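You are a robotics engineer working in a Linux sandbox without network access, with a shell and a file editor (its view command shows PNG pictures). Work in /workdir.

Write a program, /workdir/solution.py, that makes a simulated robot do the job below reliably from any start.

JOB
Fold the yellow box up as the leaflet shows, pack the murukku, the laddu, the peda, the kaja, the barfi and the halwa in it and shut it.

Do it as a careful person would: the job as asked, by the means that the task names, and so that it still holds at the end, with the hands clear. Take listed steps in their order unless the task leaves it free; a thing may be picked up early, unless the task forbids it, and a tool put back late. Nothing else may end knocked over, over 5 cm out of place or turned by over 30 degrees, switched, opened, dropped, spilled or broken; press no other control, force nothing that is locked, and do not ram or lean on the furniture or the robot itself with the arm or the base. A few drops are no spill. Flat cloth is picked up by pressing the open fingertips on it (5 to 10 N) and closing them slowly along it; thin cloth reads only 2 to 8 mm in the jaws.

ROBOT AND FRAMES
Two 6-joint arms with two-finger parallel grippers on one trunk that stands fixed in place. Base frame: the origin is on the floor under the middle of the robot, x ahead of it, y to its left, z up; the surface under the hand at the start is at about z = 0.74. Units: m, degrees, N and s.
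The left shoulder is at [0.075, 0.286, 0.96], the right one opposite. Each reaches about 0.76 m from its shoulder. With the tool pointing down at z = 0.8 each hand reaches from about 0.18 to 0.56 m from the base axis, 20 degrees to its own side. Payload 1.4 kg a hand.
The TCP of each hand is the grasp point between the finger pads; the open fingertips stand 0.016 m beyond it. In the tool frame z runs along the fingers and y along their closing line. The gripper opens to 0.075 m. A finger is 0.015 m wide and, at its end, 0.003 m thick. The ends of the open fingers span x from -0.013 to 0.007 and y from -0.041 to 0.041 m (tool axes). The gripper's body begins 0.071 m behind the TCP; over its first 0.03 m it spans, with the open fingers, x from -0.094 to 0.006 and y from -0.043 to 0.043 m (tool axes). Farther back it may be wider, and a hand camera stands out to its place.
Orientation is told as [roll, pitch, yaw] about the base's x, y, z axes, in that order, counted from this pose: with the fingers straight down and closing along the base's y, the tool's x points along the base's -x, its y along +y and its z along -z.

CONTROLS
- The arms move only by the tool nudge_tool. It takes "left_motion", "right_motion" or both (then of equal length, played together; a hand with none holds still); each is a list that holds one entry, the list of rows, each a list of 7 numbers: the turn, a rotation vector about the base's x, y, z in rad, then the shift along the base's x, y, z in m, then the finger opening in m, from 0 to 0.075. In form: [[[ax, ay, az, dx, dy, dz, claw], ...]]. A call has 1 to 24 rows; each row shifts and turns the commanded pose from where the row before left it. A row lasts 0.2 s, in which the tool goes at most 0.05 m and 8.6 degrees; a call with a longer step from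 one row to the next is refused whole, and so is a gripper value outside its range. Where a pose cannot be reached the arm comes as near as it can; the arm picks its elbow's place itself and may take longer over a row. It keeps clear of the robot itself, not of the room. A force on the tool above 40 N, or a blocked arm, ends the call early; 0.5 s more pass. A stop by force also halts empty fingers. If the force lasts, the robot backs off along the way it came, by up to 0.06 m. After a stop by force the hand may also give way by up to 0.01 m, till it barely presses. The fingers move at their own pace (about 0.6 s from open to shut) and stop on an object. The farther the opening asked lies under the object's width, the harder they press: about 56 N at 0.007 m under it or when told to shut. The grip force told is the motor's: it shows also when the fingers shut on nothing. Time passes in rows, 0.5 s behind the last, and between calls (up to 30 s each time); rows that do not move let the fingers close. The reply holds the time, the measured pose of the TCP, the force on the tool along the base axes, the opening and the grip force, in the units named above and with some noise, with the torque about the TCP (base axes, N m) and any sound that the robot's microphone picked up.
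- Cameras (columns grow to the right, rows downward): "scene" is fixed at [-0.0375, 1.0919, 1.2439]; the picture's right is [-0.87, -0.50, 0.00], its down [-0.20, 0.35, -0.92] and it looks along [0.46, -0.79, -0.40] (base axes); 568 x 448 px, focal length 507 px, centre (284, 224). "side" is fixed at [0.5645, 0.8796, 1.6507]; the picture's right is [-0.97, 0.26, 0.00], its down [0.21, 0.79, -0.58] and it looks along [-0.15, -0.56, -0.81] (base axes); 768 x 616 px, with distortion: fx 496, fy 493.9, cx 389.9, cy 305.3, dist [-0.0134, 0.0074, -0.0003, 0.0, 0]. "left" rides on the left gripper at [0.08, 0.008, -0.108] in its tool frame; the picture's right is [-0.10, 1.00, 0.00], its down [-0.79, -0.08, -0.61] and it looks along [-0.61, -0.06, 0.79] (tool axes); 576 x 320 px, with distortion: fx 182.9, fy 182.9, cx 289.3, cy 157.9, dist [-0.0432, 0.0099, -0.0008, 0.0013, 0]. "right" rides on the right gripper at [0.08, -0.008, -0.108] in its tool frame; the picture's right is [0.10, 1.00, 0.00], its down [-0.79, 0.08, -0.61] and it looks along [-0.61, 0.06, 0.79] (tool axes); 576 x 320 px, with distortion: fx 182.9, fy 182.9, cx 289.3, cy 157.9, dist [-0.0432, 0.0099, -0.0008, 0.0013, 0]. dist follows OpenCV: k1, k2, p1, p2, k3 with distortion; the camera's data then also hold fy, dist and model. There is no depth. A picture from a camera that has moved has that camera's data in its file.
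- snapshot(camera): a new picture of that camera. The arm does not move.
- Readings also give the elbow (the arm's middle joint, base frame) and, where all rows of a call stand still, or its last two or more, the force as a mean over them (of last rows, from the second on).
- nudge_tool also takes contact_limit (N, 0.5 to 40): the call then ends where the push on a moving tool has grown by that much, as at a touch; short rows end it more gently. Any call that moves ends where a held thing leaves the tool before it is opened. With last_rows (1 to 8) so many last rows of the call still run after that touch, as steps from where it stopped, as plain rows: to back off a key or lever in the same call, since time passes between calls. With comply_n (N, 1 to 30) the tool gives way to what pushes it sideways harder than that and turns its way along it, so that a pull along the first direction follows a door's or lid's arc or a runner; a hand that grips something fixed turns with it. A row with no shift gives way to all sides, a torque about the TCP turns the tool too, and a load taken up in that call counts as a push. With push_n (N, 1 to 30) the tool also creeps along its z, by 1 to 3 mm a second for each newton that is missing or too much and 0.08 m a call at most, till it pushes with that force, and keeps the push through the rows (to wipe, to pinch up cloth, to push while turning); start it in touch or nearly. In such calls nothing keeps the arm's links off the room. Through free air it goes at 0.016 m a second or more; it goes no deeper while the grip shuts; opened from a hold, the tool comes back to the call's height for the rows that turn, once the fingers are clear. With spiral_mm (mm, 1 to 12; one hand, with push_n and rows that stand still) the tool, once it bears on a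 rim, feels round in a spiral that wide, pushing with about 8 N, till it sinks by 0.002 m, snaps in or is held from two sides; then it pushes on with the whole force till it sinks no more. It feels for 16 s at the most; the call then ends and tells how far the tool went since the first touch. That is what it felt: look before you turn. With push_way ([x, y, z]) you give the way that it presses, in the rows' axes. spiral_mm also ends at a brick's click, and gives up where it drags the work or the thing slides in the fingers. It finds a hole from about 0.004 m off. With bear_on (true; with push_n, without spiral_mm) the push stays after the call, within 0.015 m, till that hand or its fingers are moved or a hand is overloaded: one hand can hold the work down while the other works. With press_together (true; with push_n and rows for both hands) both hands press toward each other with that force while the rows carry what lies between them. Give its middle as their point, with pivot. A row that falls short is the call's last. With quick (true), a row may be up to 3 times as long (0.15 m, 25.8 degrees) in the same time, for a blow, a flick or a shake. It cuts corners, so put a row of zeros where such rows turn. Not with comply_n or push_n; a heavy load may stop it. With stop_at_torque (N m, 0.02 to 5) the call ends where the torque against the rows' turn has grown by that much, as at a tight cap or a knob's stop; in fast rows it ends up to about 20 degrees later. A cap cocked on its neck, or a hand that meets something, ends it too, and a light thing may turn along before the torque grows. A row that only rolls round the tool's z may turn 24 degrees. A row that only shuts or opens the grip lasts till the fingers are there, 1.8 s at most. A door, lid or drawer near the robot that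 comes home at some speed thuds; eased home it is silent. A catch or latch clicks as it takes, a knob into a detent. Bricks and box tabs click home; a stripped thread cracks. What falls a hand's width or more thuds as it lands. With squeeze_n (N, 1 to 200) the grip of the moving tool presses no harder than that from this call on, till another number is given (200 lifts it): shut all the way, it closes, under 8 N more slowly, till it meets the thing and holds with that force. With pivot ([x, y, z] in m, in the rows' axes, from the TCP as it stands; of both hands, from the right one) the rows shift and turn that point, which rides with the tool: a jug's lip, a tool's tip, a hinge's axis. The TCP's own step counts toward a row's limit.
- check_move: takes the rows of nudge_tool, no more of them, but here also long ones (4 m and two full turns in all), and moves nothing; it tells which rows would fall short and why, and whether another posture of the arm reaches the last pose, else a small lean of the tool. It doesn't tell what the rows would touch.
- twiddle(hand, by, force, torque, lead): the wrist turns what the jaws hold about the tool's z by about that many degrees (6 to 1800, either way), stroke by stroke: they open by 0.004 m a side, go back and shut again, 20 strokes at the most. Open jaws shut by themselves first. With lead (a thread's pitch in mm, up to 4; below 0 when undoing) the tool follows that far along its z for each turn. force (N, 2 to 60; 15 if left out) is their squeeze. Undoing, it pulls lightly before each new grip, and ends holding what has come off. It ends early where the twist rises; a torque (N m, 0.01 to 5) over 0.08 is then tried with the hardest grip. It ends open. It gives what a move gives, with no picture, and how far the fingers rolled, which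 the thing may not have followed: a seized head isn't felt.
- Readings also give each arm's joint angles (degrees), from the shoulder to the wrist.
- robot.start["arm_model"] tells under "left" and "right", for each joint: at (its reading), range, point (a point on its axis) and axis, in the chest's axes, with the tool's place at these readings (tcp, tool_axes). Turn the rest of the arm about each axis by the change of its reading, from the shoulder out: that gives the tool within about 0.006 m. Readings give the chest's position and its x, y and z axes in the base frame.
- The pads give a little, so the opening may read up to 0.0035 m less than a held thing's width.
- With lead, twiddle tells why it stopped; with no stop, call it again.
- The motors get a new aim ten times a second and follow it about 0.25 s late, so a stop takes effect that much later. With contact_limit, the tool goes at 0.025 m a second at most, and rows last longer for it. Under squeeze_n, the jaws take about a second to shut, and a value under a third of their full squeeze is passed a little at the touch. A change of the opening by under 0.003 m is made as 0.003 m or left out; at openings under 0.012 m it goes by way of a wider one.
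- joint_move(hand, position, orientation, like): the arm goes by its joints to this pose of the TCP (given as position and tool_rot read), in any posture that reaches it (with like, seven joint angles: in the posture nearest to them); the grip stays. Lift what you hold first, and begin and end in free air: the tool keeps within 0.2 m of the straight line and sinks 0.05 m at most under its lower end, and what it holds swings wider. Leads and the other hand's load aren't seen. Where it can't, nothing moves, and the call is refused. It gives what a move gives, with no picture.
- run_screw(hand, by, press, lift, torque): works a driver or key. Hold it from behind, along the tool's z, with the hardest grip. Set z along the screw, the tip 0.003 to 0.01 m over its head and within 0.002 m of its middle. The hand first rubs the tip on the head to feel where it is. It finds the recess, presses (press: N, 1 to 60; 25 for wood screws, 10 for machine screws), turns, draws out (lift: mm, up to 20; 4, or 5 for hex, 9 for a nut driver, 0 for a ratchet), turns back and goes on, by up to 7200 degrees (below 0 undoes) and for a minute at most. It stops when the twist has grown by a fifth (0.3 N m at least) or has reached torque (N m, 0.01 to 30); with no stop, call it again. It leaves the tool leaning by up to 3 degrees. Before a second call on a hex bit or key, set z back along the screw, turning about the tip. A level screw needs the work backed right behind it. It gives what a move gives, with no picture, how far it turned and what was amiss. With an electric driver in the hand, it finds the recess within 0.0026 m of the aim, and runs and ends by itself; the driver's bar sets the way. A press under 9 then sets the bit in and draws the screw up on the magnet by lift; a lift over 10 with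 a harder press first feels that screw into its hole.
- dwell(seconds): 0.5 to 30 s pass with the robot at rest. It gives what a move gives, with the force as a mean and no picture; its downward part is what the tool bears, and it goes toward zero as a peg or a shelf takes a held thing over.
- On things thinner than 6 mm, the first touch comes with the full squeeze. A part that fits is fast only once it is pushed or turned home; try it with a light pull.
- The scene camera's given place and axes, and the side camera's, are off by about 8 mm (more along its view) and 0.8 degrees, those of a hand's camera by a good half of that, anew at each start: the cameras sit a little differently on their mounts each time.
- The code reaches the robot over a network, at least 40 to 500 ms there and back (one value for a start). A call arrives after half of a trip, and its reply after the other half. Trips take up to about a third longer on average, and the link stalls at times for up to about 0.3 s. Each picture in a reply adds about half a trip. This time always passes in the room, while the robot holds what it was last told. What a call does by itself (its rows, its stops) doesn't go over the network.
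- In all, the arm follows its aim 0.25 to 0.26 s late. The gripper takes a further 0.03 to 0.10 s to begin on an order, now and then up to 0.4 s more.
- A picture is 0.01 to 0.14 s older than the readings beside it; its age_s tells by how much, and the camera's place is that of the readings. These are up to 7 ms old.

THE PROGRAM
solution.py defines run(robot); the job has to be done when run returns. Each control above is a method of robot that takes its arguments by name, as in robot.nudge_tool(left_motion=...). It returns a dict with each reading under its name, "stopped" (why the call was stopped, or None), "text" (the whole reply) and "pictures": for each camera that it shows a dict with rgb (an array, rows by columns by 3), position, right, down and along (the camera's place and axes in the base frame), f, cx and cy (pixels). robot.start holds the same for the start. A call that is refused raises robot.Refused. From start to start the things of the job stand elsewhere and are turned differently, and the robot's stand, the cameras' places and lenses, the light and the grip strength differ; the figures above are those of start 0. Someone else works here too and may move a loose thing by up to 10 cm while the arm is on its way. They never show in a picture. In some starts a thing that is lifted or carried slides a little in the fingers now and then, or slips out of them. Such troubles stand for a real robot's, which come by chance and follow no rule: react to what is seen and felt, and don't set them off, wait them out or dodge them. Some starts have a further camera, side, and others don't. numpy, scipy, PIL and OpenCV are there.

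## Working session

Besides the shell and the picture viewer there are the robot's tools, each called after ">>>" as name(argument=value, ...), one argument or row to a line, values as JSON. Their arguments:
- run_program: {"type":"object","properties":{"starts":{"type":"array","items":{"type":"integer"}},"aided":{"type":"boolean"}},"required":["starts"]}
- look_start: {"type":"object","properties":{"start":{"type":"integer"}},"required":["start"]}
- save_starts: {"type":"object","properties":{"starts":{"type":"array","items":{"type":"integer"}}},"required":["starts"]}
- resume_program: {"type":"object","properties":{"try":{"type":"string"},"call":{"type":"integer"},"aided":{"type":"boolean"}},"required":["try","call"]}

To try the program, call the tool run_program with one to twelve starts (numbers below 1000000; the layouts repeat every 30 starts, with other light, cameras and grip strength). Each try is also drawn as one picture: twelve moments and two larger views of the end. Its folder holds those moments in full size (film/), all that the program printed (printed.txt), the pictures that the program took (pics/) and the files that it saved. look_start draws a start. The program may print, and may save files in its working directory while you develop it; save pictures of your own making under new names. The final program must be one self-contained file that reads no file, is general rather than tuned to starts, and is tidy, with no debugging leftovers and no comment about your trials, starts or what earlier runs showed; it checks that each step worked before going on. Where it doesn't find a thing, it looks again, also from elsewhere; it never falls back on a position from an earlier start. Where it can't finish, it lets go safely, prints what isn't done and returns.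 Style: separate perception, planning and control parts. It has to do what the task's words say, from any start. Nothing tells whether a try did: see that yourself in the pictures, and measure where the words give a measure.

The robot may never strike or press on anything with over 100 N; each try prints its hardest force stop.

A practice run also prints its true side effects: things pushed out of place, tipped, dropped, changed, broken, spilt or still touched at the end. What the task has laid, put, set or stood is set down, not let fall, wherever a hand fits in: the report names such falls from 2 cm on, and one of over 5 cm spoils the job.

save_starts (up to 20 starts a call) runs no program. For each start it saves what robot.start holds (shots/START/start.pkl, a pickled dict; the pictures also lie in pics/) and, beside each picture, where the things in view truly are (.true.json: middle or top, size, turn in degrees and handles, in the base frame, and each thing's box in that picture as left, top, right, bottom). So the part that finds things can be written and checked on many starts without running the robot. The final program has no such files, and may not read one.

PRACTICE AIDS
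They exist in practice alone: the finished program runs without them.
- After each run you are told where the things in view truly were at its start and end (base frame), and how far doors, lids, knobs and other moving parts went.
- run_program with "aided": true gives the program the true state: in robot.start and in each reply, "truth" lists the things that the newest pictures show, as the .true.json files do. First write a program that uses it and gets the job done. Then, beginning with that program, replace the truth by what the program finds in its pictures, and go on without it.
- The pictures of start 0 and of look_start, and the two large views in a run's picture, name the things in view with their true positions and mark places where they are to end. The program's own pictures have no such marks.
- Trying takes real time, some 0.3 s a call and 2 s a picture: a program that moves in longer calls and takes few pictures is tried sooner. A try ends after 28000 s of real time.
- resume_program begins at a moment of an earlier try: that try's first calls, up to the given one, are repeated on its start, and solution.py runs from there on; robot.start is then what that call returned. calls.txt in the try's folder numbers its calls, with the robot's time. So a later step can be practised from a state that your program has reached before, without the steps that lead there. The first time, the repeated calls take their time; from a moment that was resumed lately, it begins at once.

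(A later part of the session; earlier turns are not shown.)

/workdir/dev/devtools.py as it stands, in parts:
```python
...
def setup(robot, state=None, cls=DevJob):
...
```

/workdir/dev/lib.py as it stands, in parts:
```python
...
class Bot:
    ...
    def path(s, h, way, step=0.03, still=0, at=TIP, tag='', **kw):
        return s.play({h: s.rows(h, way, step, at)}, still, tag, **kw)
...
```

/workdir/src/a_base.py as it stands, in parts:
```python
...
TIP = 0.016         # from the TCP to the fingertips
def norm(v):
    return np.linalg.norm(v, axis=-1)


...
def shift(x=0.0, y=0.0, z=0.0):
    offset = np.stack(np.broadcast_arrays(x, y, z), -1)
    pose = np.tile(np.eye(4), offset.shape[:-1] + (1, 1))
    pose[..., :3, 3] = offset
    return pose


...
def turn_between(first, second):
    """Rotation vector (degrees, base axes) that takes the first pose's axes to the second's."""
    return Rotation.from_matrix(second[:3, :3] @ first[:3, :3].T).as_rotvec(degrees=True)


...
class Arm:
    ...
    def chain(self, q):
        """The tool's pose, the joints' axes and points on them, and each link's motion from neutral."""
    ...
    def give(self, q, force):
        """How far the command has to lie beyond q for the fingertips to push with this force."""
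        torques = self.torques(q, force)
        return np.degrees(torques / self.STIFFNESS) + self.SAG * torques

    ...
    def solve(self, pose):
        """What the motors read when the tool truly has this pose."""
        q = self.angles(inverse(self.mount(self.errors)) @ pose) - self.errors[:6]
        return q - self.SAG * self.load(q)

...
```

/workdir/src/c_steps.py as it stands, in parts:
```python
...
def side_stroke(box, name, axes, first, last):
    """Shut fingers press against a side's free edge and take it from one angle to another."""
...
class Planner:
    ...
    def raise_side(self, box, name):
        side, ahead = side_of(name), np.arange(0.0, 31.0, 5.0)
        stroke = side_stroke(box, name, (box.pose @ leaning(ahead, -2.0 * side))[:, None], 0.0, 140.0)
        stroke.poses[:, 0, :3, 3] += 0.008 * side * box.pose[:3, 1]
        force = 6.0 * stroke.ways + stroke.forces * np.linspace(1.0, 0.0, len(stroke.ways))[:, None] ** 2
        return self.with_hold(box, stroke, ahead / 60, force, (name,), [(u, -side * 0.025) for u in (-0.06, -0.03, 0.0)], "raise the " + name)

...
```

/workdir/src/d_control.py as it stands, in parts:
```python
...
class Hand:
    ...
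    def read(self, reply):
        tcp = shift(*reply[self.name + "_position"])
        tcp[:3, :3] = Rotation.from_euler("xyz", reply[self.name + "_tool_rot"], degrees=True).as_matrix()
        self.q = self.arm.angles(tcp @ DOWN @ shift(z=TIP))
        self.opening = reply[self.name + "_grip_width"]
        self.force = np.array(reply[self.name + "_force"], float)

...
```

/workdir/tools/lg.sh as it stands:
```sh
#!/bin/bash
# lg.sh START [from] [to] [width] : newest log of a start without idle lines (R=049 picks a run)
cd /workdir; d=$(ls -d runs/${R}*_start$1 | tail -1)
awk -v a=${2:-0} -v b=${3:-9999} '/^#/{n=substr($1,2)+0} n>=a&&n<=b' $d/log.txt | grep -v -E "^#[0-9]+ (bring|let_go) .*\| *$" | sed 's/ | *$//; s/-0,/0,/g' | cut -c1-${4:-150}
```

```bash
cd /workdir && R=049 tools/lg.sh 9 20 200 150
```

```text
PLAN survey 16 0.97 [0.47, 0.4]
LOOK box 373,127,8 gauge 9.6,-0.8,-0.3 tray 446,-138,-2 1,1
#28 DONE find t=37 real=38 cpu=10
PLAN raise the right side r0:0.47 l31:0.91 gap 42
PLAN slide the box l0:1.00 r0:1.00 gap 108
#31 glance 150,146,1 true 0,0,0
#32 slide l 20,120,3 e -1,0,3 F -1,0,10 r 20,-120,3 e 0,0,2 F 1,1,11
#33 slide l 30,126,3 e -5,0,3 F -5,-2,8 r -3,-112,3 e 8,-1,1 F 5,0,7 | 358,134,4 
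#34 slide l 30,126,73 e 0,-1,-1 F 0,-1,-2 r -3,-112,73 e 3,-2,1 F 1,-1,-0
#38 LOOK 286/294 368,134,4 e 0,1,0 
PLAN raise the right side r0:0.53 l30:0.91 gap 38
PLAN slide the box l0:1.00 r0:1.00 gap 104
#42 glance 150,147,0 true 0,1,0
#43 slide l 20,120,3 e -1,-1,3 F -1,1,11 r 20,-120,3 e 0,-2,2 F -1,-1,8
#44 slide l 26,129,3 e -2,-3,3 F -3,-2,9 r 10,-111,3 e 3,-3,1 F 4,0,7 | 357,142,2 
#45 slide l 26,129,73 e -1,-2,-2 F 0,-1,-1 r 10,-111,73 e 4,-1,0 F 0,0,0
#49 LOOK 284/294 366,141,2 e -1,0,0 
PLAN raise the right side r1:0.17 l55:0.96 gap 24
#53 glance 159,154,0 true -1,0,0
#54 hold_down l -30,25,2 e 0,1,6 F 0,0,20
#55 raise_side l -30,25,2 e 1,-4,5 F -1,11,16 r -30,-152,1 e -5,-6,2 F -1,-17,0 | 358,137,2 
#56 13/24 t6.0 r -30,-151,12 e -4,0,13 F 1,-15,0 | 358,138,2 rs=27 
#57 raise_side l -30,25,2 e 2,-4,6 F 0,-1,16 r -30,-168,26 e 0,-1,0 F 2,2,-1 | rs=21 
#58 raise_side l -30,25,2 e 1,-3,5 F -3,6,16 r -30,-152,1 e 1,-3,6 F -2,-13,3 | rs=25 
#59 13/38 t6.0 r -30,-149,12 e 4,28,23 F 0,-6,1 | rs=72 
#60 raise_side l -30,25,2 e 2,-5,6 F -2,-2,18 r -30,-168,35 e 0,-1,0 F 2,2,-2 | rs=41 
#61 raise_side l -30,25,2 e 1,-3,5 F -2,7,17 r -30,-149,3 e 2,3,6 F -2,-12,8 | rs=44 
#62 16/132 t5.0 r -30,-143,16 e 5,20,7 F 0,-3,-2 | rs=72 
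#63 55/132 t2.3 r -30,-115,37 e 4,-2,-5 F -1,-4,-1 | rs=78 
#64 67/132 t2.8 r -30,-105,39 e 4,-7,-4 F -2,-6,-2 | rs=86 
#65 76/132 t3.8 r -30,-98,39 e 4,-9,-4 F -1,-6,-1 | rs=92 
#66 84/132 t5.0 r -30,-93,38 e 4,-7,-4 F -1,-7,-1 | rs=100 
#67 95/132 t5.9 r -30,-87,36 e 3,-9,-2 F 0,-7,1 | rs=107 
#68 103/132 t7.0 r -30,-82,34 e 3,-7,-2 F 0,-7,1 | rs=120 
#69 115/132 t7.0 r -30,-76,29 e 2,-7,-2 F -1,-6,3 | rs=134 
#70 130/132 t7.0 r -30,-70,22 e 2,-12,5 F 0,-6,8 | rbe=-3 rfe=-3 rs=136 
#71 132/132 t7.0 r -30,-69,21 e 2,-13,5 F -2,-6,9 | 358,137,2 rbe=-5 rfe=-5 rs=137 
#72 127 crease 9.0 r -30,-69,21 e 1,-14,4 F -1,-7,10 | rbe=-9 rfe=-9 rs=139 
#73 129 crease 11.0 r -30,-69,21 e 1,-13,4 F 0,-8,10 | rbe=-13 rfe=-13 rs=141 
#74 131 crease 13.0 r -30,-69,21 e 1,-13,3 F 0,-7,12 | rbe=-17 rfe=-17 rs=142 
#75 132 crease 15.0 r -30,-69,21 e 0,-13,3 F 1,-7,13 | rbe=-20 rfe=-20 rs=144 
#76 134 crease 17.0 r -30,-69,21 e 0,-12,2 F 0,-9,13 | rbe=-26 rfe=-26 rs=146 
#77 135 crease 19.0 r -30,-69,21 e 0,-12,1 F 0,-8,16 | rbe=-30 rfe=-30 rs=148 
#78 raise_side l -30,25,2 e 3,-5,6 F -1,-1,17 r -30,-136,35 e 0,-1,-3 F 2,1,-1 | 358,138,2 rfe=-12 rs=86 
#79 let_go l -30,25,62 e 0,-3,1 F -1,0,-1 r -30,-136,75 e 2,1,2 F 0,-1,-2 | rbe=-12 
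#83 LOOK 353/384 368,138,2 e 1,1,0 rs=85(-1) rfe=-12(-0) rbe=-12(+0)
#83 DONE raise the right side t=152 real=163 cpu=16
PLAN raise the left side l0:1.00 r90:0.96 gap 26
#87 glance 168,159,1 true 1,1,0
#88 hold_down r -60,-25,2 e 3,-2,5 F -1,-1,16
#89 raise_side l -30,152,0 e 0,-26,2 F -1,11,6 r -60,-25,2 e 5,10,4 F -1,-6,7 | 364,112,0 
#90 13/24 t6.0 l -30,151,12 e -2,-81,18 F 0,1,-1 | 364,112,-1 
#91 raise_side l -30,168,30 e -1,-3,0 F 0,-1,-2 r -60,-25,2 e 9,20,5 F -1,4,12 | 364,113,-1 
#92 let_go l -30,168,70 e -1,-2,0 F 0,0,-2 r -60,-25,62 e -2,2,2 F -1,-1,-1 | 364,109,0 
#96 LOOK 312/338 375,109,0 e 1,0,0 ls=0(+0) lfe=1(+1) lbe=-0
PLAN raise the left side l0:1.00 r90:0.96 gap 26
PLAN slide the box l0:1.00 r1:0.98 gap 37
#100 glance 154,141,2 true 1,0,0
#101 slide l 20,120,3 e -1,0,3 F -1,1,10 r 20,-50,3 e 1,-2,2 F -1,0,8
#102 slide l 10,143,3 e 3,-1,2 F 4,-4,7 r 10,-27,3 e 4,-3,2 F -1,-5,7 | 358,128,-1 
#103 slide l 10,143,73 e 0,-1,-1 F -1,-2,-1 r 10,-27,73 e 3,-1,1 F -1,-1,-2
#107 LOOK 314/344 368,128,-1 e 0,1,1 
PLAN raise the left side l0:1.00 r90:0.96 gap 26
#111 glance 171,162,1 true 0,1,1
#112 hold_down r -60,-25,2 e 4,-1,5 F 0,-1,15
#113 raise_side l -30,152,0 e -3,9,3 F -1,21,11 r -60,-25,2 e 4,7,4 F -1,-6,8 | 359,136,-1 
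#114 13/24 t6.0 l -30,151,12 e -2,-82,16 F 0,0,-1 | 363,88,2 ls=1 rs=85 
#115 raise_side l -30,168,28 e -1,-3,-2 F 0,0,-2 r -60,-25,2 e 9,22,5 F -2,3,12
#116 let_go l -30,168,68 e -1,-1,0 F 0,0,-1 r -60,-25,62 e -1,2,3 F -1,1,-1 | 363,84,3 
#120 LOOK wide 319/338 373,83,3 e 0,0,0 ls=1(-0) lfe=1(+1) lbe=-1(-1)
PLAN raise the left side l0:1.00 r90:0.96 gap 26
PLAN slide the box l0:1.00 r3:0.98 gap 44
#124 glance 159,126,1 true 0,0,0
#125 slide l 20,120,3 e 0,1,3 F 1,1,11 r 20,-50,4 e 2,-3,1 F 0,-1,7 | ls=0 
#126 slide l 20,156,3 e 3,-2,2 F 1,-4,8 r 12,-13,4 e 2,-6,2 F -1,-5,6 | 356,114,0 
#127 slide l 20,156,73 e -1,-1,-1 F 0,1,-1 r 12,-13,74 e 3,-2,0 F 0,0,-1
#131 LOOK 319/346 366,114,0 e 0,1,0 
PLAN raise the left side l0:1.00 r90:0.96 gap 26
#135 glance 168,158,1 true 0,1,0
#136 hold_down r -60,-25,2 e 4,-1,5 F 0,-1,14
#137 raise_side l -30,152,0 e -4,6,2 F -2,19,7 r -60,-25,2 e 4,6,4 F 0,-7,12 | 358,119,-1 
#138 13/24 t6.0 l -30,151,12 e 0,-83,19 F -1,1,-1 | 372,71,5 ls=1 
#139 raise_side l -30,168,31 e 1,-2,1 F 0,0,-2 r -60,-25,2 e 11,21,5 F 0,3,12
#140 let_go l -30,168,71 e -1,-1,-1 F 0,0,-1 r -60,-25,62 e 1,2,2 F -1,0,-2 | 371,69,5 rs=86 
#144 LOOK wide 329/349 381,68,5 e 1,0,0 ls=1(-0) lfe=1(+1) lbe=-0(-0)
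PLAN raise the left side l0:1.00 r90:0.96 gap 26
PLAN slide the box l1:0.98 r3:0.98 gap 45
#148 glance 183,158,1 true 1,0,0
#149 slide l 20,120,3 e 0,0,3 F 1,1,9 r 20,-50,4 e 2,-2,1 F -1,0,7 | ls=0 
#150 slide l 20,179,3 e 5,-5,2 F 2,-3,8 r 4,9,4 e 3,-7,2 F 0,-5,5 | 359,120,-1 
#151 slide l 20,179,73 e 2,-3,0 F -1,0,-1 r 4,9,74 e 4,-2,1 F 0,0,-2 | 359,121,-1 
#155 LOOK 317/345 368,120,-1 e 0,0,1 
PLAN raise the left side l0:1.00 r90:0.96 gap 26
#159 glance 169,156,1 true 0,0,1
#160 hold_down r -60,-25,2 e 3,0,5 F 1,0,17
#161 raise_side l -30,152,0 e 3,-73,9 F -1,1,1 r -60,-25,2 e 8,19,4 F -1,-1,3 | 368,69,5 lfe=1 rs=85 
#162 13/24 t6.0 l -30,151,12 e -1,-83,18 F 0,0,-2
#163 raise_side l -30,168,30 e 1,-3,0 F 0,0,-1 r -60,-25,2 e 9,21,5 F -1,4,11
#164 let_go l -30,168,70 e 0,-1,0 F 1,-1,-1 r -60,-25,62 e 1,1,2 F -1,0,-1 | 368,68,5 
#168 LOOK wide 324/347 378,67,5 e 0,0,0 ls=-0(-0) lfe=2(+1) lbe=-0(-0)
PLAN raise the left side l0:1.00 r90:0.96 gap 26
PLAN slide the box l0:1.00 r3:0.98 gap 29
#172 glance 155,131,1 true 0,0,0
#173 slide l 20,120,3 e -2,0,3 F -1,2,10 r 20,-50,4 e 0,-3,1 F 0,0,8
#174 slide l 22,171,3 e 3,-2,2 F 1,-4,5 r 8,2,4 e 2,-5,2 F -1,-3,6 | 358,114,0 
#175 slide l 22,171,73 e 0,-2,-1 F 0,1,-1 r 7,2,74 e 5,-1,3 F 0,0,-1
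#179 LOOK 319/345 368,114,0 e 0,1,0 
PLAN raise the left side l0:1.00 r90:0.96 gap 26
#183 glance 169,162,1 true 0,1,0
#184 hold_down r -60,-25,2 e 3,-1,5 F -1,0,15
#185 raise_side l -30,152,0 e -1,-52,5 F -1,4,1 r -60,-25,2 e 7,12,4 F 0,-6,9 | 367,66,3 ls=1 
#186 13/24 t6.0 l -30,151,12 e 0,-84,19 F 0,0,-2 | 367,68,3 ls=0 
#187 raise_side l -30,168,30 e 2,-4,0 F 0,0,-1 r -60,-25,2 e 10,20,5 F -1,3,11
#188 let_go l -30,168,70 e -1,-2,0 F 0,-1,-1 r -60,-25,62 e 0,1,3 F -1,0,-1 | 367,65,3 
#192 LOOK wide 320/337 377,65,3 e 0,0,1 ls=0(-0) lfe=1(+1) lbe=-0(-0)
PLAN raise the left side l0:1.00 r90:0.96 gap 26
PLAN slide the box l2:0.98 r3:0.98 gap 39
#196 glance 171,156,1 true 0,0,1
#197 slide l 20,120,3 e -1,0,3 F 0,1,12 r 20,-50,4 e 1,-3,1 F -1,0,7
#198 slide l 19,183,3 e 4,-4,2 F 3,-3,6 r 9,13,4 e 3,-7,2 F -2,-5,6 | 358,119,-1 
#199 slide l 19,183,73 e 1,-3,0 F 0,0,-2 r 9,13,74 e 4,-4,0 F -1,1,-2
```

```bash
cd /workdir && grep -n "def raise_side" -A62 old/phys/steps.py old/phys/e_job.py | cut -d- -f3- | cut -c1-170 | head -120; grep -n "def hold_down" -A12 old/phys/*.py | cut -c1-170
```

```text
old/phys/e_job.py:115:    def raise_side(self, name):
        """Ratchet a side up by its edge, then crease it so far over that it springs back to upright."""
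        rig, side = self.rig, 1 if name == "left side" else -1
        out = self.box.frame(name, 0.0)[:3, 0]

        def stroke(axes, first, last):
            angles = np.arange(first, last + 0.5)
            depth = min(0.0515 * np.sin(np.radians(first)), 0.015)
            flap = self.box.frame(name, angles)
            points = apply(flap, [0.0515, side * 0.03, -CARD / 2]) - depth * np.where(angles[:, None] < 90, Z, flap[:, :3, 0])
            inward = np.interp(angles, (10, 25, 50, 80, 100), (11.0, 9.0, 4.0, 2.0, 0.5)) if depth > 0.003 else np.full(len(angles), 16.0)
            ways = flap[:, :3, 2] * np.minimum(1.0, (angles - first) / (12 + 0.6 * first))[:, None]
            return placed(axes, points + 0.004 * out + bulge(axes, -Z) * Z), ways, -inward[:, None] * flap[:, :3, 0]

        ahead = np.arange(0.0, 41.0, 5.0)
        paths, ways, extra = stroke((self.box.pose @ leaning(ahead, -2.0 * side))[:, None], 0.0, 140.0)
        paths[:, 0, :3, 3] += 0.008 * out
        worker, helper, path = self.hold_and_reach(paths, ahead / 60, 0.0, 6.0 * ways + extra * np.linspace(1, 0, len(extra))[:, None] ** 2, (name,),
                                                   [(u, -side * 0.025) for u in (-0.06, -0.03, 0.0)], "raise the " + name)
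        for _ in range(6):
            first = self.box.angles[name]
            last = 24.0 + 3.0 * first if first < 17.0 else 152.0
            poses, ways, extra = stroke(path[0], first, last)
            aside, down = shift(*(0.008 * out)), -5.0 * Z * (first < 5.0)
            worker.to(aside @ poses[0], step=0.008).to(force=down, rows=2)
            worker.to(poses[0], force=extra[0] / 4 + down, rows=2).to(force=extra[0] + down, rows=3)
            helper.to(force=extra[0] * [-0.5, -0.5, 0.0] - HOLD * Z, rows=len(worker.rows))
            rig.play()
            reached = self.follow(worker, poses, ways, extra, 6.0 if last < 90 else 5.0, 9.0 if last < 90 else 7.0, 0.011 if last < 90 else 0.014)
            if first + reached > 90.0:
                for push in np.arange(9.0, 20.0, 2.0):
                    if self.bent_to(worker, name) > 147.5:
                        break
                    worker.to(poses[-1], force=push * ways[-1], rows=2)
                    rig.tag = f'{self.bent_to(worker, name):.0f} crease {push:.1f}'  # DEV
                    rig.play()
                for k in np.linspace(reached, max(0, int(70 - first)), 5).astype(int):
                    worker.to(poses[k])
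                worker.to(aside @ aside @ worker.goal())
            else:
                worker.to(placed(poses[0], [*(poses[0, :2, 3] + 0.016 * out[:2]), poses[reached, 2, 3]]), rows=5)
            helper.to(force=-HOLD * Z, rows=4)
            rig.play()
            self.box.angles[name] = max(first, 0.6 * (first + reached - 12.0))
            if self.box.angles[name] > 70.0:
                break
        worker.to(shift(z=0.04) @ worker.goal())
        self.let_go(helper)

    def fold_ear(self, name, last=145.0):
        """Sweep an ear round, far enough for it to spring back to nearly a right angle.

        The finger leans outward and so pushes low down; a push near the top would tip the side in and jam the ear.
        """
        rig, side = self.rig, 1 if name.startswith("left") else -1
        angles = np.arange(self.box.angles[name] - 16.0, last, 4.0)
        flap = self.box.frame(name, angles)
        ways = flap[:, :3, 2]
        ahead, left, yaw = grid((0, 12, 24, 34), (6, 12, 18, 24, 30), range(-150, 151, 25))
        axes = (self.box.pose @ leaning(ahead, -side * left, yaw))[:, None]
        heights = np.interp(angles, (5, 100), (0.009, 0.026)) * np.sign(flap[0, 2, 1])
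        points = (flap @ shift(np.interp(angles, (40, 90), (0.053, 0.044)), heights, -CARD / 2))[:, :3, 3]
        paths = placed(axes, points - np.maximum(bulge(axes, ways), bulge(axes, ways, 0.022)) * ways * [1, 1, 0])
```

```bash
cd /workdir && for s in 3 0 1; do echo == $s; R=049 tools/lg.sh $s 0 400 170 | grep -B7 -A5 STOP | head -42; done
```

```text
== 3
#33 slide l 20,120,3 e -1,0,3 F 0,0,10 r 20,-120,5 e -1,-1,0 F 1,1,8
#34 slide l 14,114,3 e -3,-2,2 F 2,2,8 r -46,-118,5 e 9,-4,-2 F 5,0,6 | 371,182,7 
#35 slide l 13,114,73 e 3,0,0 F 0,0,0 r -46,-118,75 e 5,-2,3 F -1,0,-2
#39 LOOK 297/304 379,182,7 e -1,0,0 
PLAN raise the right side r1:0.86 l55:0.96 gap 31
#43 glance 153,146,1 true -1,0,0
#44 hold_down l -30,25,2 e -2,1,6 F -2,0,20
#45 STOP raise_side the move was stopped: stopped in row 17 (left hand): the force on the tool passed its limit at 40 N (the readings are from after the stop); the comman
#45 FAIL the move was stopped: stopped in row 17 (left hand): the force on the tool passed its limit at 40 N (the readings are fr
#46 retreat l -24,34,64 e -4,1,-1 F 1,-1,-1 r -36,-123,67 e -7,-22,-2 F 0,0,-2
#50 LOOK 300/310 384,193,5 e 0,-1,0 rs=-0(-0) rfe=1(+1) rbe=-1
PLAN raise the right side r1:0.92 l54:0.96 gap 29
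PLAN slide the box l0:1.00 r0:0.98 gap 152
== 0
#71 raise_side l -30,25,2 e 4,-7,4 F 1,-3,15 r -30,-136,36 e 0,0,-1 F 2,2,-1 | rfe=-9 rs=85 
#72 let_go l -30,25,62 e -2,-4,2 F 0,0,-1 r -30,-136,76 e 0,1,1 F 0,0,-2 | rbe=-9 
#76 LOOK 367/400 360,129,-2 e 1,0,0 rs=84(-1) rfe=-9(-0) rbe=-8(+1)
#76 DONE raise the right side t=148 real=149 cpu=15
PLAN raise the left side l0:1.00 r91:0.96 gap 25
#80 glance 156,142,1 true 1,0,0
#81 hold_down r -30,-25,2 e 3,1,2 F 0,0,14
#82 STOP raise_side the move was stopped: stopped in row 16 (right hand): the force on the tool passed its limit at 40 N (the readings are from after the stop); the comma
#82 FAIL the move was stopped: stopped in row 16 (right hand): the force on the tool passed its limit at 40 N (the readings are f
#83 retreat l -34,112,63 e 3,21,-4 F 0,0,-1 r -27,-26,60 e -2,0,-1 F 3,3,-1 | 372,85,3 
#87 LOOK wide 312/336 368,83,3 e 0,-2,0 ls=-0(-0) lfe=0(+0) lbe=-0(-0)
PLAN raise the left side l0:1.00 r90:0.96 gap 25
PLAN slide the box l0:1.00 r3:0.98 gap 40
== 1
#1 bring l 320,240,960 e -1,-1,-1 F 1,0,1 r 320,-80,960 e 2,0,-1 F -1,-2,-2 | 296,237,22 
#14 STOP bring the move was stopped: ["left hand out of reach, approached as far as the arm can: row 15 (row 15: the arm would meet the robot's body; short by 0.01 m and 
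PLAN survey 14 0.93 [0.5, 0.51]
LOOK box 291,240,23 gauge -4.5,3.0,0.7 tray 431,-35,1 2,0
#27 DONE find t=37 real=38 cpu=9
PLAN raise the right side r5:0.20 l31:0.91 gap 34
PLAN slide the box l0:0.98 r1:0.96 gap 102
--
#32 slide l 133,75,3 e -25,9,4 F -5,1,9 r 40,-147,5 e 10,-4,-3 F -3,-1,6 | 357,235,10 
#33 slide l 133,75,73 e 11,1,-1 F 0,0,-1 r 40,-147,75 e 6,2,0 F 0,0,0 | 359,236,9 
#37 LOOK 285/296 354,238,10 e -1,-2,1 
PLAN raise the right side r4:0.21 l203:0.93 gap 30
#41 glance 166,160,2 true -1,-2,1
#42 hold_down l 0,25,2 e 1,1,5 F -3,3,24
#43 raise_side l 0,25,2 e 1,-1,5 F -3,11,24 r -30,-152,2 e -7,1,-2 F 1,-16,-1 | 360,234,9 
#44 STOP 13/24 t6.0 the move was stopped: stopped in row 4 (right hand): the arm was blocked; the commanded pose is now the measured one | 360,233,9 rs=16
#44 FAIL the move was stopped: stopped in row 4 (right hand): the arm was blocked; the commanded pose is now the measured one
#45 retreat l -16,37,63 e 4,0,-1 F 0,-2,-2 r -54,-111,100 e 0,-32,-11 F 2,2,1 | 360,232,9 
#49 LOOK 274/287 355,235,11 e 0,-1,1 rs=16(+1) rfe=1(+1) rbe=-1(-1)
PLAN raise the right side r4:0.14 l31:0.91 gap 33
PLAN slide the box l0:1.00 r0:0.93 gap 101
```

```bash
cd /workdir && cat tools/src.py | head -40; ls runs/049_start1 | head -30; sed -n 44,46p runs/049_start1/calls.txt | cut -c1-400; cat src/b_see.py
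```

```text
import sys,os,pickle,time,glob
sys.path.insert(0,'/workdir/tools'); from rect import truth
for f in sorted(glob.glob('/workdir/src/*.py')): exec(compile(open(f).read(),f,'exec'))
np.set_printoptions(precision=1,suppress=True,linewidth=220)
def draw(view,box,reach=3):
    im=cv2.resize(view.rgb[...,::-1],None,fx=1.5,fy=1.5,interpolation=cv2.INTER_CUBIC); im[cv2.resize(view.seen,None,fx=1.5,fy=1.5)<.5]//=2
    s,p,a,o=match_edges(view,box,np.ones(len(Box.OWNERS),bool),reach)
    for px,d in zip(view.pixels(p),o): cv2.circle(im,tuple(((px+.5)*1.5-.5).round().astype(int).tolist()),1,(255,80,0) if abs(d)<2 else (0,0,255),-1)
    return im
_v=View.__init__
def _vi(s,p,*a): _v(s,p,*a); s.rgb=p['rgb']
View.__init__=_vi
def sheet(ims,c=2,f='view/a.png',scale=1):
    ims=list(ims)+[ims[0]*0]*(-len(ims)%c); cv2.imwrite('/workdir/'+f,cv2.resize(np.vstack([np.hstack(ims[i:i+c]) for i in range(0,len(ims),c)]),None,fx=scale,fy=scale,interpolation=cv2.INTER_AREA))
def xyw(P): return np.array([P[0,3]*1000,P[1,3]*1000,bearing(*P[:2,0])])
calls.txt
film
film.png
glance0030.pkl
glance0041.pkl
glance0053.pkl
glance0064.pkl
glance0075.pkl
glance0101.pkl
glance0112.pkl
log.txt
look0037.pkl
look0049.pkl
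look0060.pkl
look0071.pkl
look0097.pkl
look0108.pkl
look0128.pkl
look0133.pkl
look0138.pkl
look0143.pkl
look0148.pkl
pics
printed.txt
solution.py
state108.pkl
state128.pkl
state133.pkl
state138.pkl
state143.pkl
44 79.1 s nudge_tool
45 81.3 s nudge_tool
46 85.0 s nudge_tool
# ======================================================================== perception

# Colours as log(red / green) and log(blue / green).
TINTS = [("table", -0.09, -0.11), ("tray", 0.28, -0.02), ("tray", 0.42, 0.0), ("white", 0.0, -0.05), ("cream", 0.09, -0.29),
         ("red", 0.78, -0.25), ("brown", 0.31, -0.62), ("brown", 0.34, -0.88), ("brown", 0.44, -0.7),
         ("card", 0.14, -0.72), ("card", 0.19, -0.92), ("card", 0.25, -1.2)]
# For each sweet: its colour, and how square it is from above and from the side (2 is round).
LOOKS = {"murukku": (0.31, -0.64, 2, 2), "laddu": (0.33, -0.9, 2, 2), "peda": (0.09, -0.3, 2, 3),
         "kaja": (0.39, -0.6, 3, 5), "barfi": (0.02, -0.1, 8, 12), "halwa": (0.82, -0.33, 8, 6)}
CELL = 0.004                    # width of the cells into which the table top is divided
STAND_EDGE = (0.16, 0.84)       # x and z of the lower front edge of the robot's stand
WOBBLE = np.array([0.0007] * 3 + [0.17] * 3)    # how far a camera may be off its calibrated pose


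def told_pose(picture):
    pose = shift(*picture["position"])
    pose[:3, :3] = Rotation.from_matrix(np.array([picture["right"], picture["down"], picture["along"]], float).T).as_matrix()
    return pose


def table_cells(height):
    x, y = np.mgrid[0.2:0.85:CELL, -0.6:0.75:CELL]
    return np.dstack([x, y, np.full(x.shape, height)])


def twist(first, second):
    """The small motion between two poses, as a shift and a turn (rad) about the base's origin."""
    motion = second @ inverse(first)
    return np.concatenate([motion[..., :3, 3], motion[..., [2, 0, 1], [1, 2, 0]]], -1)


def twists(function, values, spreads):
    """How the pose that a function gives moves when each value changes by its spread."""
    return twist(function(values), np.array([function(values + 1e-4 * step) for step in np.diag(spreads)])) / 1e-4


class View:
    """A picture of a hand's camera. Balls (x, y, z, radius) cover what the other arm hides."""

    def __init__(self, picture, arm, way, opening, balls):
        self.arm, self.way = arm, way
        self.q = arm.angles(told_pose(picture) @ inverse(arm.eye))
        self.focal, self.centre = np.array([picture["f"], picture["fy"]]), np.array([picture["cx"], picture["cy"]]) - 0.5
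        self.distortion = np.array(picture["dist"], float)
        self.wobble = np.zeros(6)
        self.settle()
        red, green, blue = cv2.split(cv2.GaussianBlur(np.asarray(picture["rgb"], np.float32), (0, 0), 0.8) + 4.0)
        self.tint = np.log(np.dstack([red / green, blue / green]))
        self.seen = self.unhidden(opening, balls)
        self.tint -= self.cast()
        self.chroma = red - blue
        self.yellow = np.where(self.tint[..., 1] < -0.48, 1.0, -1.0) * self.seen
        disc = cv2.getStructuringElement(cv2.MORPH_ELLIPSE, (9, 9))
        self.grooves = cv2.morphologyEx(np.log(np.maximum(self.chroma, 4.0)), cv2.MORPH_BLACKHAT, disc)
        self.grooves *= cv2.morphologyEx(self.yellow, cv2.MORPH_CLOSE, disc) > 0.0

    def camera(self, errors, wobble):
        return self.arm.camera(self.q, self.way, errors) @ shift(*wobble[:3]) @ turn_by(wobble[3:])

    def settle(self):
        self.pose = self.camera(self.arm.errors, self.wobble)

    def cast(self):
        """The picture's colour cast, judged by the table top."""
        cells = table_cells(TABLE_Z)[:130:3, 40:-40:3]
        cells = cells[self.sample(self.seen, cells) > 0.0]
        casts = np.transpose([self.sample(self.tint[..., k], cells) for k in range(2)]) - TINTS[0][1:]
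        casts = casts[norm(casts) < 0.22]
        return np.median(casts, 0) if len(casts) > 60 else 0.0

    def unhidden(self, opening, balls):
        mask = np.ones(self.tint.shape[:2], np.uint8)
        finger = np.array([(0.004, 0, 0.002), (-0.01, 0, 0.002), (0.006, 0.022, -0.076), (0.006, 0, -0.076), (-0.09, 0, -0.071),
                           (-0.09, 0.02, -0.076)]) + opening / 2 * Y
        palm = np.transpose(grid((0.006, -0.05), (-0.046, 0.046), (-0.073, -0.136)))
        for part in (finger, finger * [1, -1, 1], palm):
            cv2.fillConvexPoly(mask, cv2.convexHull(self.pixels(apply(self.arm.pose(self.q, self.way), part)).astype(np.int32)), 0)
        for ball in balls[apply(inverse(self.pose), balls[:, :3])[:, 2] > 0.02]:
            rim = ball[:3] + (ball[3] + 0.008) * unit(np.transpose(grid(*[(-1, 0, 1)] * 3)))
            cv2.fillConvexPoly(mask, cv2.convexHull(self.pixels(rim).astype(np.int32)), 0)
        return cv2.erode(mask, np.ones((13, 13), np.uint8), borderValue=0).astype(np.float32)

    def pixels(self, points):
        local = (points - self.pose[:3, 3]) @ self.pose[:3, :3]
        x, y = np.moveaxis(local[..., :2] / np.maximum(local[..., 2:], 0.2 * norm(local)[..., None]), -1, 0)
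        (k1, k2, p1, p2, k3), square = self.distortion, np.minimum(x * x + y * y, 4.0)
        gain = 1.0 + square * (k1 + square * (k2 + square * k3))
        return self.centre + self.focal * np.stack([x * gain + 2 * p1 * x * y + p2 * (square + 2 * x * x),
                                                    y * gain + 2 * p2 * x * y + p1 * (square + 2 * y * y)], -1)

    def point(self, pixel, height):
        """What a pixel shows if it lies at that height."""
        flat = cv2.undistortPoints(((pixel - self.centre) / self.focal).reshape(1, 1, 2), np.eye(3), self.distortion)
        ray = self.pose[:3, :3] @ np.r_[flat.ravel(), 1.0]
        return self.pose[:3, 3] + ray * (height - self.pose[2, 3]) / min(ray[2], -1e-3)

    def sample(self, image, points, order=0):
        return map_coordinates(image, np.moveaxis(self.pixels(points)[..., ::-1], -1, 0), order=order)

    def labels(self):
        return cdist(self.tint.reshape(-1, 2), [tint[1:] for tint in TINTS]).argmin(1).reshape(self.seen.shape)

    def coloured(self, *colours):
        return np.array([tint[0] in colours for tint in TINTS], np.uint8)[self.labels] * (self.seen > 0.0)

    def outlines(self, box, chosen):
        """Edge samples on the panels' near faces, their ways out, a pixel's step across them, and which face upward."""
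        points, outward, normals = box.edges(chosen)
        rays = points - self.pose[:3, 3]
        across = unit(cross(rays, cross(outward, normals)))
        across *= (np.sign((across * outward).sum(-1)) * norm(rays) / self.focal[0])[..., None]
        rims = (outward[..., 2] > 0.6) & box.moved_by(("left side", "right side"))[chosen]
        return points - CARD / 2 * np.sign((normals * rays).sum(-1))[..., None] * normals, points, outward, across, rims


def evidence(view, box, chosen, slack):
    """For each edge sample: 1 where the picture shows it within so many pixels, -1 where it shows no card."""
    faces, middles, outward, across, rims = view.outlines(box, chosen)
    inside = view.sample(view.yellow, faces - slack * norm(across)[..., None] * outward)
    shown = (inside > 0.0) & (view.sample(view.yellow, faces + (slack + 1.0) * across) < 0.0)
    if rims.any():
        grooves = cv2.dilate(view.grooves, np.ones((int(slack) // 2 * 2 + 1,) * 2, np.uint8))
        shown = np.maximum(shown, rims * np.clip(view.sample(grooves, middles) / 0.3, 0.0, 1.5))
    return shown - 1.0 * (inside < 0.0)


def match_edges(view, box, chosen, reach):
    """Look for the box's outline and rims within so many pixels.

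    Gives the samples that should show, their places, a pixel's step across them and how many steps off they
    were found (nan if not at all).
    """
    faces, middles, _, across, rims = view.outlines(box, chosen)
    covered = np.zeros(view.seen.shape, np.uint8)
    for name in Box.PANELS:
        cv2.fillPoly(covered, [(8 * view.pixels(box.corners(name))).astype(np.int32)], 1, shift=3)
    outer = view.sample(covered, faces + 4.0 * across) == 0
    rise = (STAND_EDGE[1] - faces[:, 2]) / (view.pose[2, 3] - faces[:, 2])
    clear = faces[:, 0] + rise.clip(0.0, 1.0) * (view.pose[0, 3] - faces[:, 0]) > STAND_EDGE[0] + 0.015
    used = (outer | rims) & clear & (view.sample(view.seen, faces + 4.0 * across) * view.sample(view.seen, faces - 3.0 * across) > 0.0)
    points, across, outer = np.where(outer[:, None], faces, middles)[used], across[used], outer[used]
    steps = np.arange(-reach - 3.0, reach + 4.1, 0.5)
    lines = points[:, None] + steps[:, None] * across[:, None]
    yellow, chroma, grooves = view.sample(view.yellow, lines), view.sample(view.chroma, lines, 1), view.sample(view.grooves, lines, 1)
    response = np.where(outer[:, None], (chroma[:, 4:-10] - chroma[:, 8:-6]) / 8.0, grooves[:, 6:-8] / 0.15)
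    valid = ~outer[:, None] | (yellow[:, 2:-12] > 0.0) & (yellow[:, 14:] < 0.0)
    before, middle, after = response[:, :-2], response[:, 1:-1], response[:, 2:]
    peaks = valid[:, 1:-1] & (middle > 1.0) & (middle >= before) & (middle > after)
    best = np.arange(len(points)), (peaks * middle * np.exp(-(steps[7:-9] / reach) ** 2)).argmax(1)
    offsets = (steps[7:-9] + 0.25 * (before - after) / np.minimum(before + after - 2 * middle, -1e-6))[best]
    return np.flatnonzero(chosen)[used], points, across, np.where(peaks[best], offsets, np.nan)


def fit_box(views, box, spreads, reaches, chosen=None, calibrate=False):
    """Fit the box's pose, the hinges that are given a spread and, if asked, the arms' errors to the pictures.

    Gives the box and, for each edge sample, how often it should have shown and how often it did.
    """
    chosen = np.ones(len(Box.OWNERS), bool) if chosen is None else chosen
    arms = list(dict.fromkeys(view.arm for view in views)) if calibrate else []
    scale, start = np.r_[0.03, 0.03, 10.0, list(spreads.values())], box
    moved = np.transpose([np.ones(len(chosen))] * 3 + [Box.moved_by((name,)) for name in spreads])
    state = np.concatenate([0.0 * scale] + [(arm.errors - Arm.ERROR_MEAN) / Arm.ERROR_SPREAD for arm in arms]
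                           + [view.wobble / WOBBLE for view in views])
    own, *slots = np.split(np.arange(len(state)), np.cumsum([len(scale)] + [17] * len(arms) + [6] * (len(views) - 1)))
    slots, sways = dict(zip(arms + views, slots)), {}
    for view in views:
        sways[view] = np.zeros((len(state), 6))
        sways[view][slots[view]] = twists(functools.partial(view.camera, view.arm.errors), view.wobble, WOBBLE)
        if calibrate:
            sways[view][slots[view.arm]] = twists(functools.partial(view.camera, wobble=view.wobble), view.arm.errors, Arm.ERROR_SPREAD)
    for reach in reaches:
        motions = np.r_[twists(lambda move: shift(*move[:2]) @ box.pose @ turn(Z, move[2]), np.zeros(3), scale[:3]),
                        np.reshape([twists(lambda angle: box.frame(name, angle[0]), np.zeros(1), [spread]) for name, spread in spreads.items()], (-1, 6))]
        slopes, misses, due, shown = [], [], np.zeros(len(chosen)), np.zeros(len(chosen))
        for view in views:
            samples, points, across, offsets = match_edges(view, box, chosen, reach)
            pulls = np.c_[across, cross(points, across)] / norm(across)[:, None] ** 2
            slope = -pulls @ sways[view].T
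            slope[:, own] = pulls @ motions.T * moved[samples]
            slopes.append(slope[np.isfinite(offsets)])
            misses.append(offsets[np.isfinite(offsets)])
            due[samples] += 1
            shown[samples] += np.abs(offsets) < 2.0
        slopes, misses, noise = np.concatenate(slopes), np.concatenate(misses), max(0.5, reach / 6)
        step = np.zeros(len(state))
        for width in (4.0, 3.0, 2.0, 1.0, 1.0, 1.0):
            weighted = slopes.T / (1.0 + ((misses - slopes @ step) / (noise * width)) ** 2) / (2.0 * noise) ** 2
            step = np.linalg.solve(weighted @ slopes + np.eye(len(state)), weighted @ misses - state)
        state = state + step
        x, y, yaw, *folds = state[own] * scale
        box = Box(shift(x, y) @ start.pose @ turn(Z, yaw), start.angles | {name: start.angles[name] + fold for name, fold in zip(spreads, folds)})
        for arm in arms:
            arm.errors = Arm.ERROR_MEAN + Arm.ERROR_SPREAD * state[slots[arm]]
        for view in views:
            view.wobble = WOBBLE * state[slots[view]]
            view.settle()
    return box, due, shown


def search_box(views, box, chosen, reach):
    """The box's pose on a coarse grid round the one given that fits the pictures best."""
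    chosen = chosen & (np.arange(len(chosen)) % 6 == 0)
    for step, count, slack in ((0.02, int(reach / 0.02), 12.0), (0.007, 3, 5.0)):
        x, y, yaw = grid(*[step * np.arange(-count, count + 1)] * 2, 350.0 * step * np.arange(-4, 5))
        poses = shift(x, y) @ box.pose @ turn(Z, yaw)
        box = box.at(poses[sum(evidence(view, box.at(poses), chosen, slack).sum(1) for view in views).argmax()])
    return box


def find_box(views, box, doubts):
    """Find the box near where it should be, or else anywhere about. Gives None if the pictures don't fit.

    Each doubt gives, for some hinges, rows of angles that they may have.
    """
    doubted = [name for doubt in doubts for name in doubt]
    sure = ~Box.moved_by(doubted)
    spreads = {name: 6.0 if name in doubted else 2.0 for name, angle in box.angles.items() if name in doubted or angle > 8.0}
    for wide in (False, True):
        found = fit_box(views, search_box(views, box, sure, 0.12) if wide else box, {}, (12, 8, 5, 3), sure)[0]
        for doubt in doubts:
            scores = sum(evidence(view, found.folded(doubt), Box.moved_by(doubt), slack).sum(1) for view in views for slack in (2.0, 5.0))
            found = found.folded({name: angles[scores.argmax()] for name, angles in doubt.items()})
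        found, due, shown = fit_box(views, found, spreads, (6, 4, 3, 3))
        find_box.log = (wide, due, shown)  # DEV
        if shown.sum() > max(40.0, 0.6 * due.sum()):
            return found
    return None


def box_has_moved(views, box):
    """Whether pictures from close by speak against the box's pose."""
    found, due, shown = fit_box(views, box, {}, (12, 8, 5, 3))
    box_has_moved.log = (due.sum(), shown.sum(), norm(found.corners("floor") - box.corners("floor")).max() * 1000)  # DEV
    return due.sum() > 30 and (shown.sum() < 0.35 * due.sum() or norm(found.corners("floor") - box.corners("floor")).max() > 0.006)


def find_blank(views, box):
    """Find the flat blank and calibrate the arms on it. Gives the box and the share of its outline that fits."""
    box = search_box(views, box, Box.moved_by(("floor",)), 0.2)
    box, due, shown = fit_box(views, box, {}, (30, 24, 16, 10, 6, 4, 3, 3), calibrate=True)
    return box, shown.sum() / max(due.sum(), 100.0)


def patches(mask, least):
    """The outlines of the patches in a mask that are at least so many pixels wide, largest first."""
    mask = cv2.morphologyEx(mask.astype(np.uint8), cv2.MORPH_OPEN, cv2.getStructuringElement(cv2.MORPH_ELLIPSE, (least, least)))
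    outlines = cv2.findContours(mask, cv2.RETR_EXTERNAL, cv2.CHAIN_APPROX_NONE)[0]
    return [outline[:, 0] for outline in sorted(outlines, key=cv2.contourArea, reverse=True)]


def colour_share(views, colour, cells):
    """The share of the views of each cell in which it has that colour; nan where no view shows it."""
    seen = sum(view.sample(view.seen, cells) for view in views)
    return sum(view.sample(view.coloured(colour), cells) for view in views) / np.where(seen > 0.0, seen, np.nan)


def find_tray(views):
    """The tray's pose, or None if it isn't seen whole."""
    cells = table_cells(TABLE_Z + TRAY[2] - 0.002)
    for outline in patches(colour_share(views, "tray", cells) >= 0.5, 3)[:2]:
        centre, size, angle = cv2.minAreaRect(cells[outline[:, 1], outline[:, 0], :2].astype(np.float32))
        if np.abs(np.sort(size)[::-1] - TRAY[:2]).max() < 0.016:
            return shift(*centre, TABLE_Z) @ turn(Z, wrap(angle + 90.0 * (size[0] < size[1]), 180.0))
    return None


def find_leaflet(views, box):
    """The x and y at which the leaflet begins, to the left of the box, or None."""
    cells = table_cells(TABLE_Z)
    beside = apply(inverse(box.pose), cells)[..., 1] > 0.16
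    for outline in patches(beside & (cells[..., 0] > 0.3) & (colour_share(views, "table", cells) < 0.3), 9)[:1]:
        x, y = cells[outline[:, 1], outline[:, 0], :2].T
        return x[y < y.min() + 0.2].min(), y.min()
    return None


@functools.cache
def sweet_shape(name):
    """Points on a sweet's surface, from the middle of its foot."""
    around, z = grid(np.radians(np.arange(0, 360, 15)), np.sin(np.radians(np.arange(-90, 91, 22.5))))
    x, y, (plan, profile) = np.cos(around), np.sin(around), LOOKS[name][2:]
    radius = (1.0 - np.abs(z) ** profile) ** (1 / profile) / (np.abs(x) ** plan + np.abs(y) ** plan) ** (1 / plan)
    return np.c_[radius * x, radius * y, z + 1.0] / 2 * SWEETS[name]


def fit_sweet(view, name, outline):
    """The pose at which a sweet would best fill an outline, and by how many m the two shapes differ."""
    ways = turn(Z, np.arange(0.0, 360.0, 15.0))[:, :2, 0].T
    middle = TRAY_Z + SWEETS[name][2] / 2
    centre = (outline.min(0) + outline.max(0)) / 2
    poses = shift(*view.point(centre, middle)[:2], TRAY_Z) @ turn(Z, np.arange(-90.0, 90.0, 3.0))
    misses = (outline @ ways).max(0) - (view.pixels(apply(poses, sweet_shape(name))) @ ways).max(1)
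    offsets = misses @ ways.T / 12
    misses -= offsets @ ways
    misfits = np.hypot(misses.std(1), 0.4 * misses.mean(1))
    place = view.point(centre + offsets[misfits.argmin()], middle)
    return placed(poses[misfits.argmin()], [*place[:2], TRAY_Z]), misfits.min() * norm(place - view.pose[:3, 3]) / view.focal[0]


def find_sweets(view, tray, known):
    """The sweets that a picture shows whole: how doubtful each is, and its pose. Known poses help to tell them apart."""
    inner = cv2.erode(view.seen, np.ones((3, 3), np.uint8))
    mask = cv2.morphologyEx(view.coloured("brown", "cream", "white", "red"), cv2.MORPH_CLOSE, np.ones((3, 3), np.uint8))
    fits = []
    for outline in patches(mask, 7):
        place = view.point(outline.mean(0), TRAY_Z)
        if inner[outline[:, 1], outline[:, 0]].all() and norm(place - view.pose[:3, 3]) < 0.5 and place[1] > tray[1, 3] - 0.17:
            inside = cv2.erode(cv2.fillPoly(np.zeros_like(mask), [outline], 1), np.ones((5, 5), np.uint8))
            tint = np.median(view.tint[inside > 0], 0)
            for name, look in LOOKS.items():
                pose, misfit = fit_sweet(view, name, outline)
                strayed = min(norm((pose - known.get(name, pose))[:3, 3]) / 0.03, 1.5)
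                fits.append((norm([misfit / 0.0015, strayed, *(tint - look[:2]) / (0.04 + 0.12 * np.abs(look[:2]))]), pose))
    doubts = np.minimum(np.reshape([doubt for doubt, _ in fits], (-1, len(LOOKS))), 4.0)
    return {list(LOOKS)[k]: fits[patch * len(LOOKS) + k] for patch, k in zip(*linear_sum_assignment(doubts)) if doubts[patch, k] < 4.0}
```

```bash
cd /workdir && cat tools/dry.py; cat > /tmp/t1.py <<'E'
exec(open('/workdir/tools/src.py').read()); exec(open('/workdir/dev/devtools.py').read())
os.chdir('/tmp')
class R: start={}; Refused=Exception
for st,name in (('049_start1/state37.pkl','right side'),('049_start9/state49.pkl','right side'),('049_start9/state83.pkl','left side')):
    job,rig=setup(R,st); plan=job.planner.raise_side(job.box,name); (w,path),(h,(hold,))=plan.items()
    s=side_stroke(job.box,name,path[0],0,24)
    for k,f in ((0,s.forces[0]-5*Z),(13,s.forces[13]+6*s.ways[13])):
        q=w.arm.solve(s.poses[k]); g=w.arm.give(q,f); A,B=[w.arm.chain(x)[0]@shift(z=-TIP) for x in (q,q+g)]
        print(st,k,'q',q,'give',g,'lag',(B-A)[:3,3]*1000,round(norm((B-A)[:3,3])*1000),norm(turn_between(A,B)).round(1))
E
python3 /tmp/t1.py
```

```text
"""dry run against a perfect fake robot: dry.py start..."""
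import sys,os,pickle,glob,time
os.environ['OMP_NUM_THREADS']=os.environ['OPENBLAS_NUM_THREADS']='1'
sys.path.insert(0,'/workdir/tools'); from rect import truth
for f in sorted(glob.glob('/workdir/src/[a-e]_*.py'))+['/workdir/dev/devtools.py']: exec(compile(open(f).read(),f,'exec'))
class Fake:
    Refused=RuntimeError
    def __init__(f,s): f.start=pickle.load(open(f'/workdir/shots/{s}/start.pkl','rb')); f.s=s; f.t=0
    def nudge_tool(f,**kw):
        f.t+=.5+.2*len((kw.get('left_motion') or kw.get('right_motion'))[0]); return {'stopped':None,'t':f.t,'fake':1,'heard':'click click'*(kw['squeeze_n']==50)}
_read=Hand.read
def rd(h,r):
    if 'fake' in r: h.q=h.aim; h.opening=max(h.grip,getattr(h,'thing',0))
    else: _read(h,r)
Hand.read=rd; Hand.learn_drag=lambda h:None; Hand.pose=Hand.goal
DevRig.view=lambda s,h,r=None:None
_pick,_put=pick,put
def pick(rig,h,p): h.thing=.035; _pick(rig,h,p)
def put(rig,h,p): _put(rig,h,p); h.thing=0
find_sweets=lambda v,t,known:{n:(1,p) for n,p in known.items()}
class DryJob(DevJob):
    def survey(s):
        T=truth(s.rig.robot.r.s); b=T['yellow box']; box=Box(shift(*b['centre'][:2],.74)@turn(Z,b['yaw']+90))
        S=[n for n in SWEETS if n in T]; t=T.get('pink tray'); G={n:((k//2-1)*.085,.045-.09*(k%2)) for k,n in enumerate(SWEETS)}
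        tray=shift(*t['centre'][:2],.74)@turn(Z,wrap(t['yaw']+90,180)) if t else shift(*np.mean([np.array(T[n]['centre'][:2])-G[n] for n in S],0),.74)
        s.loose={n:shift(*T[n]['centre'][:2],TRAY_Z)@turn(Z,T[n].get('yaw',90)) if n in T else tray@shift(*G[n],.004)@turn(Z,90) for n in SWEETS}
        g=globals(); g['find_blank']=lambda v,b:(box,1.); g['find_tray']=lambda v:tray; g['find_leaflet']=lambda v,b:(tray[0,3]+.04,tray[1,3]+.52)
        g['find_box']=lambda v,b,d:b; g['box_has_moved']=lambda v,b:False; Job.survey(s)
    def judge(s,v,f): s.frame=f.pose; s.rig.robot.say('LOOK',fmt(xyw(f.pose))); return f
    judge_glance=judge_sweets=lambda s,v:None
    save=lambda s:None
if __name__=='__main__':
    for s in map(int,sys.argv[1:]):
        os.makedirs(f'/tmp/dry/{s}',exist_ok=True); os.chdir(f'/tmp/dry/{s}'); t=time.time(); F=Fake(s); job=whole(F,cls=DryJob); L=open('log.txt').read().splitlines()
        print(s,'calls',job.rig.robot.n,'t',round(F.t),'cpu',round(time.time()-t),' '.join(dict.fromkeys(l[5:] for l in L if l.startswith('LOOK'))),flush=True)
049_start1/state37.pkl 0 q [ 53.3  51.   81.9  32.3 103.2  41. ] give [  4.1  -0.   -1.9 -12.2 -12.2   4. ] lag [-25.5  94.2  24.9] 101 20.1
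049_start1/state37.pkl 13 q [ 53.3  49.8  81.1  34.3 103.3  41.1] give [  4.4  -2.4  -3.3 -14.2 -12.3   4.3] lag [-17.  113.4  58.8] 129 24.8
049_start9/state49.pkl 0 q [43.  44.7 95.2 36.3 90.9 42.5] give [  3.2  -0.3  -2.3 -13.1 -11.    4. ] lag [ 8.3 88.6 23.7] 92 19.2
049_start9/state49.pkl 13 q [43.1 43.4 94.5 38.4 90.9 42.5] give [  3.4  -2.3  -3.3 -13.3 -12.7   4.3] lag [ 11.6 101.5  46.5] 112 22.9
049_start9/state83.pkl 0 q [  0.8  31.9 121.8  29.5  87.7   1.2] give [  3.    0.8   0.1  -2.1 -15.4   4. ] lag [  1.4 -60.9   3.2] 61 15.3
049_start9/state83.pkl 13 q [  1.   29.9 121.4  31.9  87.7   1.4] give [  3.2  -0.5  -0.4  -0.3 -16.7   4.3] lag [  1.6 -65.4  13. ] 67 16.5
```

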